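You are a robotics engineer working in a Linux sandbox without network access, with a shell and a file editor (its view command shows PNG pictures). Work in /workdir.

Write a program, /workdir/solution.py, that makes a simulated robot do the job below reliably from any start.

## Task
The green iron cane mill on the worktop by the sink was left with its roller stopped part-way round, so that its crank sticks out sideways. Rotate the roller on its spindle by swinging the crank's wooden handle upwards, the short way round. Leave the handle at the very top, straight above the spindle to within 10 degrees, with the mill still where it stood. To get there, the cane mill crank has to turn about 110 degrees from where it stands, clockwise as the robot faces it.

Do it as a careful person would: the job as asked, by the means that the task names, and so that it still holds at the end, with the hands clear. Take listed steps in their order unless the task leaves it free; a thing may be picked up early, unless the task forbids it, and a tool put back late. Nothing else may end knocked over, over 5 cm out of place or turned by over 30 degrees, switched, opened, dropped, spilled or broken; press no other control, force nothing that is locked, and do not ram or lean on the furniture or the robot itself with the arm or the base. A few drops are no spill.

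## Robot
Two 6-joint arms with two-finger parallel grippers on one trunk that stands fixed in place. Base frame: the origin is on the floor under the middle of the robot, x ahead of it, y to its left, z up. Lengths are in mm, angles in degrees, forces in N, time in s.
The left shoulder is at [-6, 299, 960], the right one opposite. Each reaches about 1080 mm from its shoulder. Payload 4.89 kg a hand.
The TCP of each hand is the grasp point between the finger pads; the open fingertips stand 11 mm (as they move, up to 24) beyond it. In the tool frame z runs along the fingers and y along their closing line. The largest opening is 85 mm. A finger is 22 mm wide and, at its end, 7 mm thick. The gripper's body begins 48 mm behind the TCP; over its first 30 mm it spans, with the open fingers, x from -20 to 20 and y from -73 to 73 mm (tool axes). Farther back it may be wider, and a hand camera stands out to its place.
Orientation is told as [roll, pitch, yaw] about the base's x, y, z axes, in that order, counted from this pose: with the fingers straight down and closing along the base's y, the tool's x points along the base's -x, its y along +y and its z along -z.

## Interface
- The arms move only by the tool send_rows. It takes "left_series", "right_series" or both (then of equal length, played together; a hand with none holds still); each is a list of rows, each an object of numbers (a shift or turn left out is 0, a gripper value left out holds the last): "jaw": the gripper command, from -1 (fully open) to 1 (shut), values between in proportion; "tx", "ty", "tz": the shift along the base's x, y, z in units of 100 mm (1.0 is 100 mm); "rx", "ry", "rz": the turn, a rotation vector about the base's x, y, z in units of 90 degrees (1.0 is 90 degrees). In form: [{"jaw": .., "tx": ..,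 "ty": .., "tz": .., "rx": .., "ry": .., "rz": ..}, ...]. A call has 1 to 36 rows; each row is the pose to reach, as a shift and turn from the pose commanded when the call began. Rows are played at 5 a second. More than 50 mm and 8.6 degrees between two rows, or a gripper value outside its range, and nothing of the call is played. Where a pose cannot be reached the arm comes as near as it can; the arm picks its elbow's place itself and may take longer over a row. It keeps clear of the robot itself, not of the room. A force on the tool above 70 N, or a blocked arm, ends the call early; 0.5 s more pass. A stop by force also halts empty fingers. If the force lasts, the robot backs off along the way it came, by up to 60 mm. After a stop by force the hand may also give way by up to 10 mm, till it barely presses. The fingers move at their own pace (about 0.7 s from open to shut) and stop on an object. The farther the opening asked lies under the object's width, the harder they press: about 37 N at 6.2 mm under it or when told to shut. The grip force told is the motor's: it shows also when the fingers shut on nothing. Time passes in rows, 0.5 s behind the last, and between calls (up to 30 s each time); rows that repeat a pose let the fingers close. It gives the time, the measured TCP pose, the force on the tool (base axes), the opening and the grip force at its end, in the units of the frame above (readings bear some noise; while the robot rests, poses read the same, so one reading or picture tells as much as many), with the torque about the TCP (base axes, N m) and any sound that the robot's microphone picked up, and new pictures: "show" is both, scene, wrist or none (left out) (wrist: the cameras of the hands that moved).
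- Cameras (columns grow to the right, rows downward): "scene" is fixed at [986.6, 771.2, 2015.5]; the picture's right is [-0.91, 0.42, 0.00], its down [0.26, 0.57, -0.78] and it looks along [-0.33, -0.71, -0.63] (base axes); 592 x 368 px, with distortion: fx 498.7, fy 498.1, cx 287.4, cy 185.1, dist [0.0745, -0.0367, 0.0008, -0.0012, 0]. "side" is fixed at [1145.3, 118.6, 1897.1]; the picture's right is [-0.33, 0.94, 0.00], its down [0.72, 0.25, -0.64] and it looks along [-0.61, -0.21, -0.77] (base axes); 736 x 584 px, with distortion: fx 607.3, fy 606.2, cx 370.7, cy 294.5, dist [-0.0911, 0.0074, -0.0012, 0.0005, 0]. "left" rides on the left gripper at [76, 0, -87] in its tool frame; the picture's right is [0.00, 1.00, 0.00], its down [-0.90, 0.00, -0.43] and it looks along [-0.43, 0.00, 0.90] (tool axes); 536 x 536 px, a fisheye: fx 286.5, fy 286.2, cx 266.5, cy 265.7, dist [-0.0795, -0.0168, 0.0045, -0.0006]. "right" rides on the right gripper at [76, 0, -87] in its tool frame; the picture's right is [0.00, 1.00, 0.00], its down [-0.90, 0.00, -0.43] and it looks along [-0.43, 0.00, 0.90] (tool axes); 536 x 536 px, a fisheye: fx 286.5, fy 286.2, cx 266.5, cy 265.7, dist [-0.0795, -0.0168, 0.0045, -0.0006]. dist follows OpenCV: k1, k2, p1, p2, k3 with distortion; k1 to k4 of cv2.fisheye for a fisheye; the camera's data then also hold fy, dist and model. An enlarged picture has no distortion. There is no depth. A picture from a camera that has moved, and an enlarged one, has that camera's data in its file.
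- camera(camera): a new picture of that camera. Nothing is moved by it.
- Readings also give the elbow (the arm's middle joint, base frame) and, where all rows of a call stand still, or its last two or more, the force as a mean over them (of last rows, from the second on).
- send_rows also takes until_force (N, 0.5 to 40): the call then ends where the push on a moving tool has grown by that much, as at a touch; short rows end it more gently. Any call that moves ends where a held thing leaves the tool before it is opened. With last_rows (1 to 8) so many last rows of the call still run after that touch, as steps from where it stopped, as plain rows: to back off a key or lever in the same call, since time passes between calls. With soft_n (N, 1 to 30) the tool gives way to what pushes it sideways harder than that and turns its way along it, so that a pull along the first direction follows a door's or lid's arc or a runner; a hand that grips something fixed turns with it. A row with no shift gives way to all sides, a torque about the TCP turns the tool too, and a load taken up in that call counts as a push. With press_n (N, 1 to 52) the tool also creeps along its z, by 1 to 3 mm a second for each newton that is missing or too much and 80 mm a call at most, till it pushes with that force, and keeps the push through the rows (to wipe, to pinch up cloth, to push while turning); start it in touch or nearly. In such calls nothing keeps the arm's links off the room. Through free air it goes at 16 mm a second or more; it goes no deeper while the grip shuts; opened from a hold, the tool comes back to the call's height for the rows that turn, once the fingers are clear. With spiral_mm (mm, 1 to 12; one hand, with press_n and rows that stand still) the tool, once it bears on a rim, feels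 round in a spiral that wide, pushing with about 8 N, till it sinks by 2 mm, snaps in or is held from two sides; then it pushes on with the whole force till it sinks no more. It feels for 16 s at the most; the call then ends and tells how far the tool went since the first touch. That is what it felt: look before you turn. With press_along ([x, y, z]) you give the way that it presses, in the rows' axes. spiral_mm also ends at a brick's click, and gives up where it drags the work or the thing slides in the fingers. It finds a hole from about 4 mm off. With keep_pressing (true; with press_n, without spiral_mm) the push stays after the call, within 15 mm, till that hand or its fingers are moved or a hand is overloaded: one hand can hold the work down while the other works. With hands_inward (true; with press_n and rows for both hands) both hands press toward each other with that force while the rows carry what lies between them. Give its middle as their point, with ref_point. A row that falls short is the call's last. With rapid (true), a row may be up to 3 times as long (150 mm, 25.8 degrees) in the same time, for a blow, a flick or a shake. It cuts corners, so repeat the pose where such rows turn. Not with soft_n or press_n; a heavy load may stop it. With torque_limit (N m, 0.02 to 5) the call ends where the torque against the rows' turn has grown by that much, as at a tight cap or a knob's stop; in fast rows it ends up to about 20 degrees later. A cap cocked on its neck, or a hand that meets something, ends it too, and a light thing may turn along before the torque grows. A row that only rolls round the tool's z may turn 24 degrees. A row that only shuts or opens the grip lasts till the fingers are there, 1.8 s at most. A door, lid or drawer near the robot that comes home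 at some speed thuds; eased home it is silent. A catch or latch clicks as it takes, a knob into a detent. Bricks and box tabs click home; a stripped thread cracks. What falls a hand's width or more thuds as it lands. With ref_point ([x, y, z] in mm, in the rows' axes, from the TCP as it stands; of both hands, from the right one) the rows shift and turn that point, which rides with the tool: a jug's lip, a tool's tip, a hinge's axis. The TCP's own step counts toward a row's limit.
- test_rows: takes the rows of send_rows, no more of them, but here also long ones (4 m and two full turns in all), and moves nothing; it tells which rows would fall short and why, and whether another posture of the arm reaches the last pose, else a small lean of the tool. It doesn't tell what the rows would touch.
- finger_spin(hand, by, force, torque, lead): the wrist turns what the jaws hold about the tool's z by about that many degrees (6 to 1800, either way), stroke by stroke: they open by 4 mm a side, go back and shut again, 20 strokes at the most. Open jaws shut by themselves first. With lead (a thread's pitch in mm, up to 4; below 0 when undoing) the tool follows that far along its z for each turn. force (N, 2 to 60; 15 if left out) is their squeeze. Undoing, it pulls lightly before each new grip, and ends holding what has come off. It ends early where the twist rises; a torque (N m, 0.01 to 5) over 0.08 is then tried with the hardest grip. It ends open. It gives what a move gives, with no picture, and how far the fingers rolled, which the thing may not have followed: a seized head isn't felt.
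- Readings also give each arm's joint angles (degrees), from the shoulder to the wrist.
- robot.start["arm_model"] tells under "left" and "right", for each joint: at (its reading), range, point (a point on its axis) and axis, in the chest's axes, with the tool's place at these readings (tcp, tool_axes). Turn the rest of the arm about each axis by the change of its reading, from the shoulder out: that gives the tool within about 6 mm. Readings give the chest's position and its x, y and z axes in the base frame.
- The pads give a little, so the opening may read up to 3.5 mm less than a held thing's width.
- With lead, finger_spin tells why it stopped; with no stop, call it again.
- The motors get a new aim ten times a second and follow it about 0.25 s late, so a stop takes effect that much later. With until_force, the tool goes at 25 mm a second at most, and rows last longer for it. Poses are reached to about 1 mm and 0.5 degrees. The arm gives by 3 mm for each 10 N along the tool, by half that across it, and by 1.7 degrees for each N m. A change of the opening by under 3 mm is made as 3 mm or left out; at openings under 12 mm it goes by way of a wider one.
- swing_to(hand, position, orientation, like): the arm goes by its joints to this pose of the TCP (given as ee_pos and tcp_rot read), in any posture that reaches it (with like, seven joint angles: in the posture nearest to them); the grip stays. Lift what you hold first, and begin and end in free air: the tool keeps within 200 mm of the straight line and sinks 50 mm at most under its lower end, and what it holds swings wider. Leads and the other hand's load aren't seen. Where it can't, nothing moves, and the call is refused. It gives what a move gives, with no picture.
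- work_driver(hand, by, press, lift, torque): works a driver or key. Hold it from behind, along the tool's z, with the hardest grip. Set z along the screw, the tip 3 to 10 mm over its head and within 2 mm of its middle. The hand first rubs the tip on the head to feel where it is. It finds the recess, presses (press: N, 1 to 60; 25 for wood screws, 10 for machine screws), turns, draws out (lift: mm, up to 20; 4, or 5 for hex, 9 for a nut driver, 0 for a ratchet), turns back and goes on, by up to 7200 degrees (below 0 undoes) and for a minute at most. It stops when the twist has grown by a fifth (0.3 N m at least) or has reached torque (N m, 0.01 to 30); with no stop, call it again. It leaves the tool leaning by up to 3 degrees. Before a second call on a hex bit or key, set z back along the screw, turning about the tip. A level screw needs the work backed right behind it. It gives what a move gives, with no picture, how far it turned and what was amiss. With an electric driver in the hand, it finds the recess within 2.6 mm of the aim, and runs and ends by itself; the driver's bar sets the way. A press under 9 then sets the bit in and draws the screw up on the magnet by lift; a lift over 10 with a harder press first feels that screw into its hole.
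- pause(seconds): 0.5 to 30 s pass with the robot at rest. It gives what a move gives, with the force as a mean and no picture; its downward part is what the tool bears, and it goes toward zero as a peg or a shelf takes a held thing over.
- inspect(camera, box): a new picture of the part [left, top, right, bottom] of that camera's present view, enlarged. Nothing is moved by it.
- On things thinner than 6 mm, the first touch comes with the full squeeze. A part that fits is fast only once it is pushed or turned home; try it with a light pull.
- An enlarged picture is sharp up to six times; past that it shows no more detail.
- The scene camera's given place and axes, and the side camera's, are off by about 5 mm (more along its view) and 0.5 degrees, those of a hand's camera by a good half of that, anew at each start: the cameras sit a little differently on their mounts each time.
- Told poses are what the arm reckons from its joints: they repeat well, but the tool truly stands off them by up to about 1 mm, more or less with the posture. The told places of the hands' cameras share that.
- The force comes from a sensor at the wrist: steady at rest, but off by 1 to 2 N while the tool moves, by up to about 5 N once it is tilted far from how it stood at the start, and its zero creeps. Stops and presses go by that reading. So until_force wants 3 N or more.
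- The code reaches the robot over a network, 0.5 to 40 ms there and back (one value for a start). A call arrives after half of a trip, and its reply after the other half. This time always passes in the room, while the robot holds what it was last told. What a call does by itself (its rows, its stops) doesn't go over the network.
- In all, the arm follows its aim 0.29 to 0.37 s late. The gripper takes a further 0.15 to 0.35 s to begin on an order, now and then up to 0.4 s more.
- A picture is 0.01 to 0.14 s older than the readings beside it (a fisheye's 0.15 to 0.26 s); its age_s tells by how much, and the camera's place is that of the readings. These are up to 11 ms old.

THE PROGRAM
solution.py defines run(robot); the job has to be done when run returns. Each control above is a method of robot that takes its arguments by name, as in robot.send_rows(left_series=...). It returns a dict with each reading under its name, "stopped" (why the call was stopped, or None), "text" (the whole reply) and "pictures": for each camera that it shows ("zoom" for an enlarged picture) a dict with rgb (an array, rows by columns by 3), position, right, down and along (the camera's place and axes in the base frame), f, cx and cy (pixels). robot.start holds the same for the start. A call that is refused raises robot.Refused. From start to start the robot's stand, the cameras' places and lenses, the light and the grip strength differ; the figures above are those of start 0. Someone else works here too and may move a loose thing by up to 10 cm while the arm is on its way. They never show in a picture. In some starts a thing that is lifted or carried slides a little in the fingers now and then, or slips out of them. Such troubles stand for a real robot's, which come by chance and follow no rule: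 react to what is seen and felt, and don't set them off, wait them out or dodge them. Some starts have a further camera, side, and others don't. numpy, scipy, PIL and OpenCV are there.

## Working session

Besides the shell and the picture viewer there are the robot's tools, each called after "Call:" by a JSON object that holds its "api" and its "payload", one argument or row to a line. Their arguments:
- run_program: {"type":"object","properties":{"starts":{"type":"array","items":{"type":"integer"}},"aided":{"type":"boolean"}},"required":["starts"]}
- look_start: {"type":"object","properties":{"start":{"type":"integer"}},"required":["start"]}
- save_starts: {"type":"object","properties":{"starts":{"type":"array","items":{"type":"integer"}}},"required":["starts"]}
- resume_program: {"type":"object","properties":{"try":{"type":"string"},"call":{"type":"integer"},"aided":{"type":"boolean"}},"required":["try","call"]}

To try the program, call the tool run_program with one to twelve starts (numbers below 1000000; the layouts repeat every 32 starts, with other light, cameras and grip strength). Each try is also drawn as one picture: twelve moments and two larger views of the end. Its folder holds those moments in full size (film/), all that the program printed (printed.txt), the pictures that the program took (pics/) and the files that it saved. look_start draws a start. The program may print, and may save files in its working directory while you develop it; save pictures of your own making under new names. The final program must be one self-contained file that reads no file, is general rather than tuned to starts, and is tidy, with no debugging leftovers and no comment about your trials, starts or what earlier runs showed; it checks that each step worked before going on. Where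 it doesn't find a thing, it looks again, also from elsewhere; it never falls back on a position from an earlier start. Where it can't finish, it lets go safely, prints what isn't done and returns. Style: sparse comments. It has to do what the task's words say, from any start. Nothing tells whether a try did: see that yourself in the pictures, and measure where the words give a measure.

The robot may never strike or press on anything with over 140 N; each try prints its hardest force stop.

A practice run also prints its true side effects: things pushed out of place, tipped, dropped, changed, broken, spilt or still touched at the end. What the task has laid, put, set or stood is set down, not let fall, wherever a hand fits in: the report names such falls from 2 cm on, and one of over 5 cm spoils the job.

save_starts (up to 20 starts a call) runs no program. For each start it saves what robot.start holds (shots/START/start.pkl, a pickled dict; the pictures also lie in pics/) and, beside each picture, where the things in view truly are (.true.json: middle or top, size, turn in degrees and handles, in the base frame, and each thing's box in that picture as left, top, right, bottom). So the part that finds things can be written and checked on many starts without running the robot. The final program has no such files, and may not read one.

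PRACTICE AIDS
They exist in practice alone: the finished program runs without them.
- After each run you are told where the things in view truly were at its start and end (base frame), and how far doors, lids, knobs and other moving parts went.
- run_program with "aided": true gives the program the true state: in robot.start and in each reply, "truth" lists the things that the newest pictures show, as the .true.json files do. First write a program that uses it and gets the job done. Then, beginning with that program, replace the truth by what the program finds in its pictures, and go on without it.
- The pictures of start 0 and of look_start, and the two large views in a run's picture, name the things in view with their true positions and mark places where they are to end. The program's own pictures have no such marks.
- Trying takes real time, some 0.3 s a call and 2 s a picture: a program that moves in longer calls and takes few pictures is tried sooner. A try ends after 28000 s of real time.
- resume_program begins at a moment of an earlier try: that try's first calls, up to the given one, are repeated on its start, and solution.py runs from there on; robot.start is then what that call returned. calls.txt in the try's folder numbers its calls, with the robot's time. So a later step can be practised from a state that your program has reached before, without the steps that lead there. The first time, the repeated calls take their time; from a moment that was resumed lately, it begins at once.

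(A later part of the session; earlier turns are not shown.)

Call:
{"api": "run_program", "payload": {
  "starts": [694472,805577,916682,127787,238892,349997,461102,572207,683312,794417,905522,16627]
}}

```text
start 694472: the program ran to its end; ended at 59 s after 33 calls; force stops 0; side effects: none; picture: runs/015_start694472/film.png
truly, at the start (base frame, mm): cane mill crank middle [891.0, -124.0, 1130.0], turned to 69.9 degrees (shut 0.0, open 360.0)
truly, at the end (base frame, mm): cane mill crank middle [881.0, -134.0, 1150.0], turned to 180.3 degrees (shut 0.0, open 360.0); back roller of the cane mill middle [864.0, -196.0, 1135.0], turned to 180.3 degrees (shut 0.0, open 360.0)
truly, parts that move: cane mill crank turns from 0 (shut) to 360 (open) degrees: 69.9 at the start, 69.5 to 180.3 on the way, 180.3 at the end; back roller of the cane mill turns from 0 (shut) to 360 (open) degrees: 69.9 at the start, 69.5 to 180.3 on the way, 180.3 at the end; cutlery cupboard left drawer slides from 0 (shut) to 420 (open) mm: 0 at the start, 0 to 0 on the way, 0 at the end; cutlery cupboard right drawer slides from 0 (shut) to 420 (open) mm: 0 at the start, 0 to 0 on the way, 0 at the end
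Done: the handle stands 0.0 degrees from the top.

start 805577: the program ran to its end; ended at 61 s after 33 calls; force stops 0; side effects: none; picture: runs/015_start805577/film.png
truly, at the start (base frame, mm): cane mill crank middle [891.0, -195.0, 1130.0], turned to 69.9 degrees (shut 0.0, open 360.0)
truly, at the end (base frame, mm): cane mill crank middle [881.0, -205.0, 1150.0], turned to 180.1 degrees (shut 0.0, open 360.0); back roller of the cane mill middle [864.0, -267.0, 1135.0], turned to 180.1 degrees (shut 0.0, open 360.0)
truly, parts that move: cane mill crank turns from 0 (shut) to 360 (open) degrees: 69.9 at the start, 69.9 to 180.1 on the way, 180.1 at the end; back roller of the cane mill turns from 0 (shut) to 360 (open) degrees: 69.9 at the start, 69.9 to 180.1 on the way, 180.1 at the end; cutlery cupboard left drawer slides from 0 (shut) to 420 (open) mm: 0 at the start, 0 to 0 on the way, 0 at the end; cutlery cupboard right drawer slides from 0 (shut) to 420 (open) mm: 0 at the start, 0 to 0 on the way, 0 at the end
Done: the handle stands 0.1 degrees from the top.

start 916682: the program ran to its end; ended at 60 s after 33 calls; force stops 0; side effects: none; picture: runs/015_start916682/film.png
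truly, at the start (base frame, mm): cane mill crank middle [926.0, -160.0, 1130.0], turned to 69.9 degrees (shut 0.0, open 360.0)
truly, at the end (base frame, mm): cane mill crank middle [916.0, -169.0, 1150.0], turned to 179.3 degrees (shut 0.0, open 360.0); back roller of the cane mill middle [899.0, -232.0, 1135.0], turned to 179.3 degrees (shut 0.0, open 360.0)
truly, parts that move: cane mill crank turns from 0 (shut) to 360 (open) degrees: 69.9 at the start, 69.9 to 179.3 on the way, 179.3 at the end; back roller of the cane mill turns from 0 (shut) to 360 (open) degrees: 69.9 at the start, 69.9 to 179.3 on the way, 179.3 at the end; cutlery cupboard left drawer slides from 0 (shut) to 420 (open) mm: 0 at the start, 0 to 0 on the way, 0 at the end; cutlery cupboard right drawer slides from 0 (shut) to 420 (open) mm: 0 at the start, 0 to 0 on the way, 0 at the end
Done: the handle stands 0.8 degrees from the top.

start 127787: the program ran to its end; ended at 62 s after 33 calls; force stops 0; side effects: none; picture: runs/015_start127787/film.png
truly, at the start (base frame, mm): cane mill crank middle [891.0, -124.0, 1130.0], turned to 69.9 degrees (shut 0.0, open 360.0)
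truly, at the end (base frame, mm): cane mill crank middle [881.0, -134.0, 1150.0], turned to 178.7 degrees (shut 0.0, open 360.0); back roller of the cane mill middle [864.0, -196.0, 1135.0], turned to 178.7 degrees (shut 0.0, open 360.0)
truly, parts that move: cane mill crank turns from 0 (shut) to 360 (open) degrees: 69.9 at the start, 69.5 to 178.7 on the way, 178.7 at the end; back roller of the cane mill turns from 0 (shut) to 360 (open) degrees: 69.9 at the start, 69.5 to 178.7 on the way, 178.7 at the end; cutlery cupboard left drawer slides from 0 (shut) to 420 (open) mm: 0 at the start, 0 to 0 on the way, 0 at the end; cutlery cupboard right drawer slides from 0 (shut) to 420 (open) mm: 0 at the start, 0 to 0 on the way, 0 at the end
Done: the handle stands 1.2 degrees from the top.

start 238892: the program ran to its end; ended at 62 s after 33 calls; force stops 0; side effects: none; picture: runs/015_start238892/film.png
truly, at the start (base frame, mm): cane mill crank middle [891.0, -195.0, 1130.0], turned to 69.9 degrees (shut 0.0, open 360.0)
truly, at the end (base frame, mm): cane mill crank middle [881.0, -205.0, 1150.0], turned to 180.3 degrees (shut 0.0, open 360.0); back roller of the cane mill middle [864.0, -267.0, 1135.0], turned to 180.3 degrees (shut 0.0, open 360.0)
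truly, parts that move: cane mill crank turns from 0 (shut) to 360 (open) degrees: 69.9 at the start, 69.5 to 180.3 on the way, 180.3 at the end; back roller of the cane mill turns from 0 (shut) to 360 (open) degrees: 69.9 at the start, 69.5 to 180.3 on the way, 180.3 at the end; cutlery cupboard left drawer slides from 0 (shut) to 420 (open) mm: 0 at the start, 0 to 0 on the way, 0 at the end; cutlery cupboard right drawer slides from 0 (shut) to 420 (open) mm: 0 at the start, 0 to 0 on the way, 0 at the end
Done: the handle stands 0.0 degrees from the top.

start 349997: the program ran to its end; ended at 61 s after 33 calls; force stops 0; side effects: none; picture: runs/015_start349997/film.png
truly, at the start (base frame, mm): cane mill crank middle [926.0, -160.0, 1130.0], turned to 69.9 degrees (shut 0.0, open 360.0)
truly, at the end (base frame, mm): cane mill crank middle [916.0, -169.0, 1150.0], turned to 180.3 degrees (shut 0.0, open 360.0); back roller of the cane mill middle [899.0, -232.0, 1135.0], turned to 180.3 degrees (shut 0.0, open 360.0)
truly, parts that move: cane mill crank turns from 0 (shut) to 360 (open) degrees: 69.9 at the start, 69.9 to 180.3 on the way, 180.3 at the end; back roller of the cane mill turns from 0 (shut) to 360 (open) degrees: 69.9 at the start, 69.9 to 180.3 on the way, 180.3 at the end; cutlery cupboard left drawer slides from 0 (shut) to 420 (open) mm: 0 at the start, 0 to 0 on the way, 0 at the end; cutlery cupboard right drawer slides from 0 (shut) to 420 (open) mm: 0 at the start, 0 to 0 on the way, 0 at the end
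Done: the handle stands 0.2 degrees from the top.

start 461102: the program ran to its end; ended at 60 s after 33 calls; force stops 0; side effects: none; picture: runs/015_start461102/film.png
truly, at the start (base frame, mm): cane mill crank middle [891.0, -124.0, 1130.0], turned to 69.9 degrees (shut 0.0, open 360.0)
truly, at the end (base frame, mm): cane mill crank middle [881.0, -134.0, 1150.0], turned to 179.4 degrees (shut 0.0, open 360.0); back roller of the cane mill middle [864.0, -197.0, 1135.0], turned to 179.4 degrees (shut 0.0, open 360.0)
truly, parts that move: cane mill crank turns from 0 (shut) to 360 (open) degrees: 69.9 at the start, 69.9 to 179.4 on the way, 179.4 at the end; back roller of the cane mill turns from 0 (shut) to 360 (open) degrees: 69.9 at the start, 69.9 to 179.4 on the way, 179.4 at the end; cutlery cupboard left drawer slides from 0 (shut) to 420 (open) mm: 0 at the start, 0 to 0 on the way, 0 at the end; cutlery cupboard right drawer slides from 0 (shut) to 420 (open) mm: 0 at the start, 0 to 0 on the way, 0 at the end
Done: the handle stands 0.5 degrees from the top.

start 572207: the program ran to its end; ended at 60 s after 33 calls; force stops 0; side effects: none; picture: runs/015_start572207/film.png
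truly, at the start (base frame, mm): cane mill crank middle [926.0, -160.0, 1130.0], turned to 69.9 degrees (shut 0.0, open 360.0)
truly, at the end (base frame, mm): cane mill crank middle [916.0, -169.0, 1150.0], turned to 179.0 degrees (shut 0.0, open 360.0); back roller of the cane mill middle [899.0, -232.0, 1135.0], turned to 179.0 degrees (shut 0.0, open 360.0)
truly, parts that move: cane mill crank turns from 0 (shut) to 360 (open) degrees: 69.9 at the start, 69.9 to 179 on the way, 179 at the end; back roller of the cane mill turns from 0 (shut) to 360 (open) degrees: 69.9 at the start, 69.9 to 179 on the way, 179 at the end; cutlery cupboard left drawer slides from 0 (shut) to 420 (open) mm: 0 at the start, 0 to 0 on the way, 0 at the end; cutlery cupboard right drawer slides from 0 (shut) to 420 (open) mm: 0 at the start, 0 to 0 on the way, 0 at the end
Done: the handle stands 0.9 degrees from the top.

start 683312: the program ran to its end; ended at 61 s after 33 calls; force stops 0; side effects: none; picture: runs/015_start683312/film.png
truly, at the start (base frame, mm): cane mill crank middle [891.0, -124.0, 1130.0], turned to 69.9 degrees (shut 0.0, open 360.0)
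truly, at the end (base frame, mm): cane mill crank middle [881.0, -134.0, 1150.0], turned to 180.8 degrees (shut 0.0, open 360.0); back roller of the cane mill middle [864.0, -197.0, 1135.0], turned to 180.8 degrees (shut 0.0, open 360.0)
truly, parts that move: cane mill crank turns from 0 (shut) to 360 (open) degrees: 69.9 at the start, 69 to 180.8 on the way, 180.8 at the end; back roller of the cane mill turns from 0 (shut) to 360 (open) degrees: 69.9 at the start, 69 to 180.8 on the way, 180.8 at the end; cutlery cupboard left drawer slides from 0 (shut) to 420 (open) mm: 0 at the start, 0 to 0 on the way, 0 at the end; cutlery cupboard right drawer slides from 0 (shut) to 420 (open) mm: 0 at the start, 0 to 0 on the way, 0 at the end
Done: the handle stands 0.4 degrees from the top.

start 794417: the program ran to its end; ended at 63 s after 33 calls; force stops 0; side effects: none; picture: runs/015_start794417/film.png
truly, at the start (base frame, mm): cane mill crank middle [891.0, -124.0, 1130.0], turned to 69.9 degrees (shut 0.0, open 360.0)
truly, at the end (base frame, mm): cane mill crank middle [881.0, -134.0, 1150.0], turned to 179.1 degrees (shut 0.0, open 360.0); back roller of the cane mill middle [864.0, -197.0, 1135.0], turned to 179.1 degrees (shut 0.0, open 360.0)
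truly, parts that move: cane mill crank turns from 0 (shut) to 360 (open) degrees: 69.9 at the start, 68.4 to 179.1 on the way, 179.1 at the end; back roller of the cane mill turns from 0 (shut) to 360 (open) degrees: 69.9 at the start, 68.4 to 179.1 on the way, 179.1 at the end; cutlery cupboard left drawer slides from 0 (shut) to 420 (open) mm: 0 at the start, 0 to 0 on the way, 0 at the end; cutlery cupboard right drawer slides from 0 (shut) to 420 (open) mm: 0 at the start, 0 to 0 on the way, 0 at the end
Done: the handle stands 0.9 degrees from the top.

start 905522: the program ran to its end; ended at 62 s after 33 calls; force stops 0; side effects: none; picture: runs/015_start905522/film.png
truly, at the start (base frame, mm): cane mill crank middle [891.0, -124.0, 1130.0], turned to 69.9 degrees (shut 0.0, open 360.0)
truly, at the end (base frame, mm): cane mill crank middle [881.0, -134.0, 1150.0], turned to 179.8 degrees (shut 0.0, open 360.0); back roller of the cane mill middle [864.0, -196.0, 1135.0], turned to 179.8 degrees (shut 0.0, open 360.0)
truly, parts that move: cane mill crank turns from 0 (shut) to 360 (open) degrees: 69.9 at the start, 69.3 to 179.8 on the way, 179.8 at the end; back roller of the cane mill turns from 0 (shut) to 360 (open) degrees: 69.9 at the start, 69.3 to 179.8 on the way, 179.8 at the end; cutlery cupboard left drawer slides from 0 (shut) to 420 (open) mm: 0 at the start, 0 to 0 on the way, 0 at the end; cutlery cupboard right drawer slides from 0 (shut) to 420 (open) mm: 0 at the start, 0 to 0 on the way, 0 at the end
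Done: the handle stands 0.4 degrees from the top.

start 16627: the program ran to its end; ended at 62 s after 33 calls; force stops 0; side effects: none; picture: runs/015_start16627/film.png
truly, at the start (base frame, mm): cane mill crank middle [891.0, -124.0, 1130.0], turned to 69.9 degrees (shut 0.0, open 360.0)
truly, at the end (base frame, mm): cane mill crank middle [881.0, -134.0, 1150.0], turned to 180.0 degrees (shut 0.0, open 360.0); back roller of the cane mill middle [864.0, -196.0, 1135.0], turned to 180.0 degrees (shut 0.0, open 360.0)
truly, parts that move: cane mill crank turns from 0 (shut) to 360 (open) degrees: 69.9 at the start, 69.9 to 180 on the way, 180 at the end; back roller of the cane mill turns from 0 (shut) to 360 (open) degrees: 69.9 at the start, 69.9 to 180 on the way, 180 at the end; cutlery cupboard left drawer slides from 0 (shut) to 420 (open) mm: 0 at the start, 0 to 0 on the way, 0 at the end; cutlery cupboard right drawer slides from 0 (shut) to 420 (open) mm: 0 at the start, 0 to 0 on the way, 0 at the end
Done: the handle stands 0.0 degrees from the top.
```

View /workdir/runs/014_start583367/film.png

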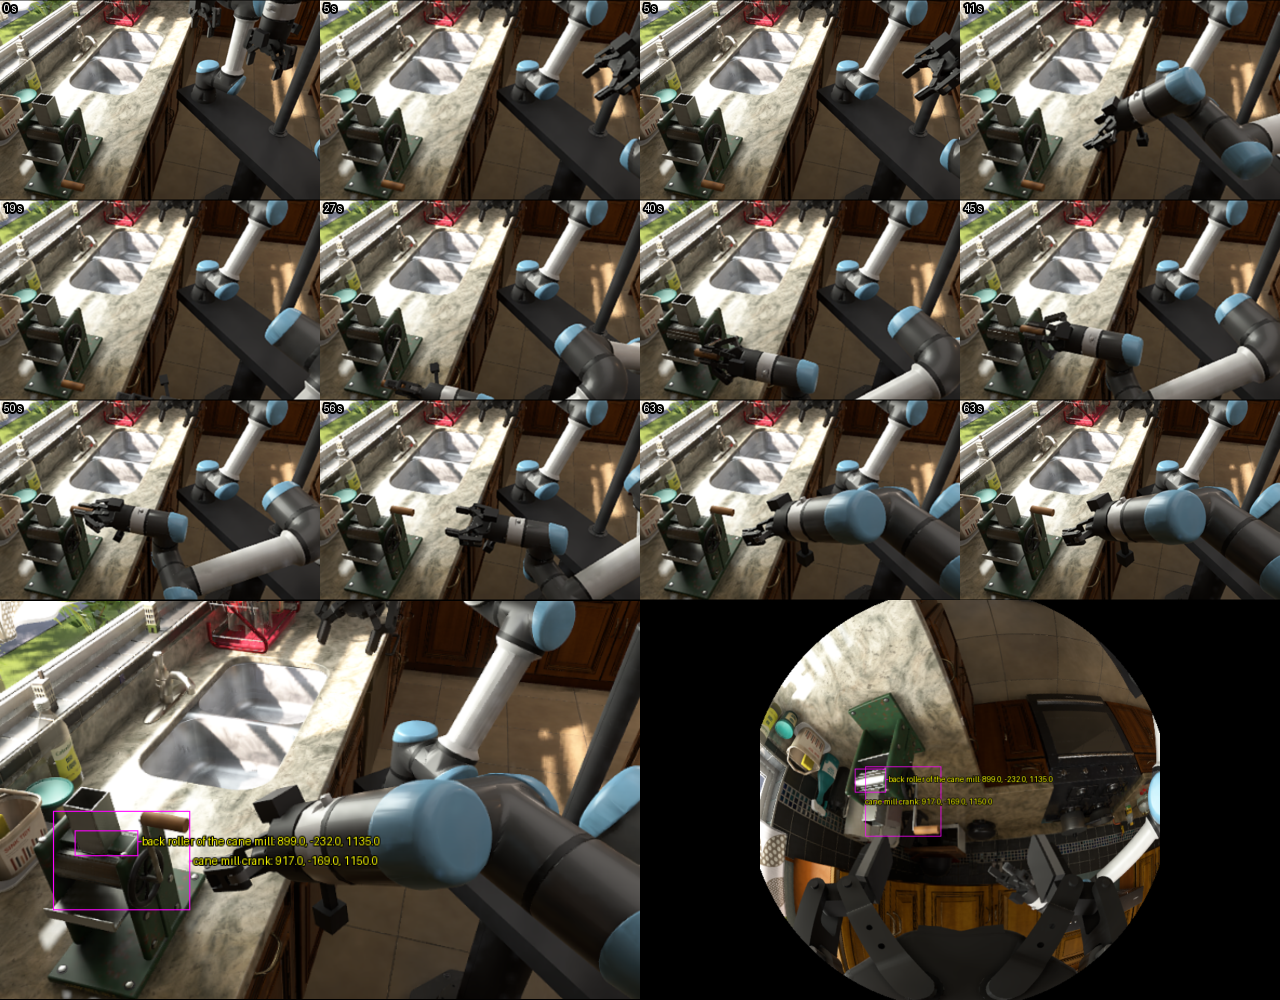

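```bash
cd /workdir && cmp solution.py runs/015_start16627/solution.py && echo same; cat runs/01[345]_*/printed.txt | grep -c Setback; ls runs/01[345]_*/pics/000_side.png | wc -l
```

```text
same
0
36
```

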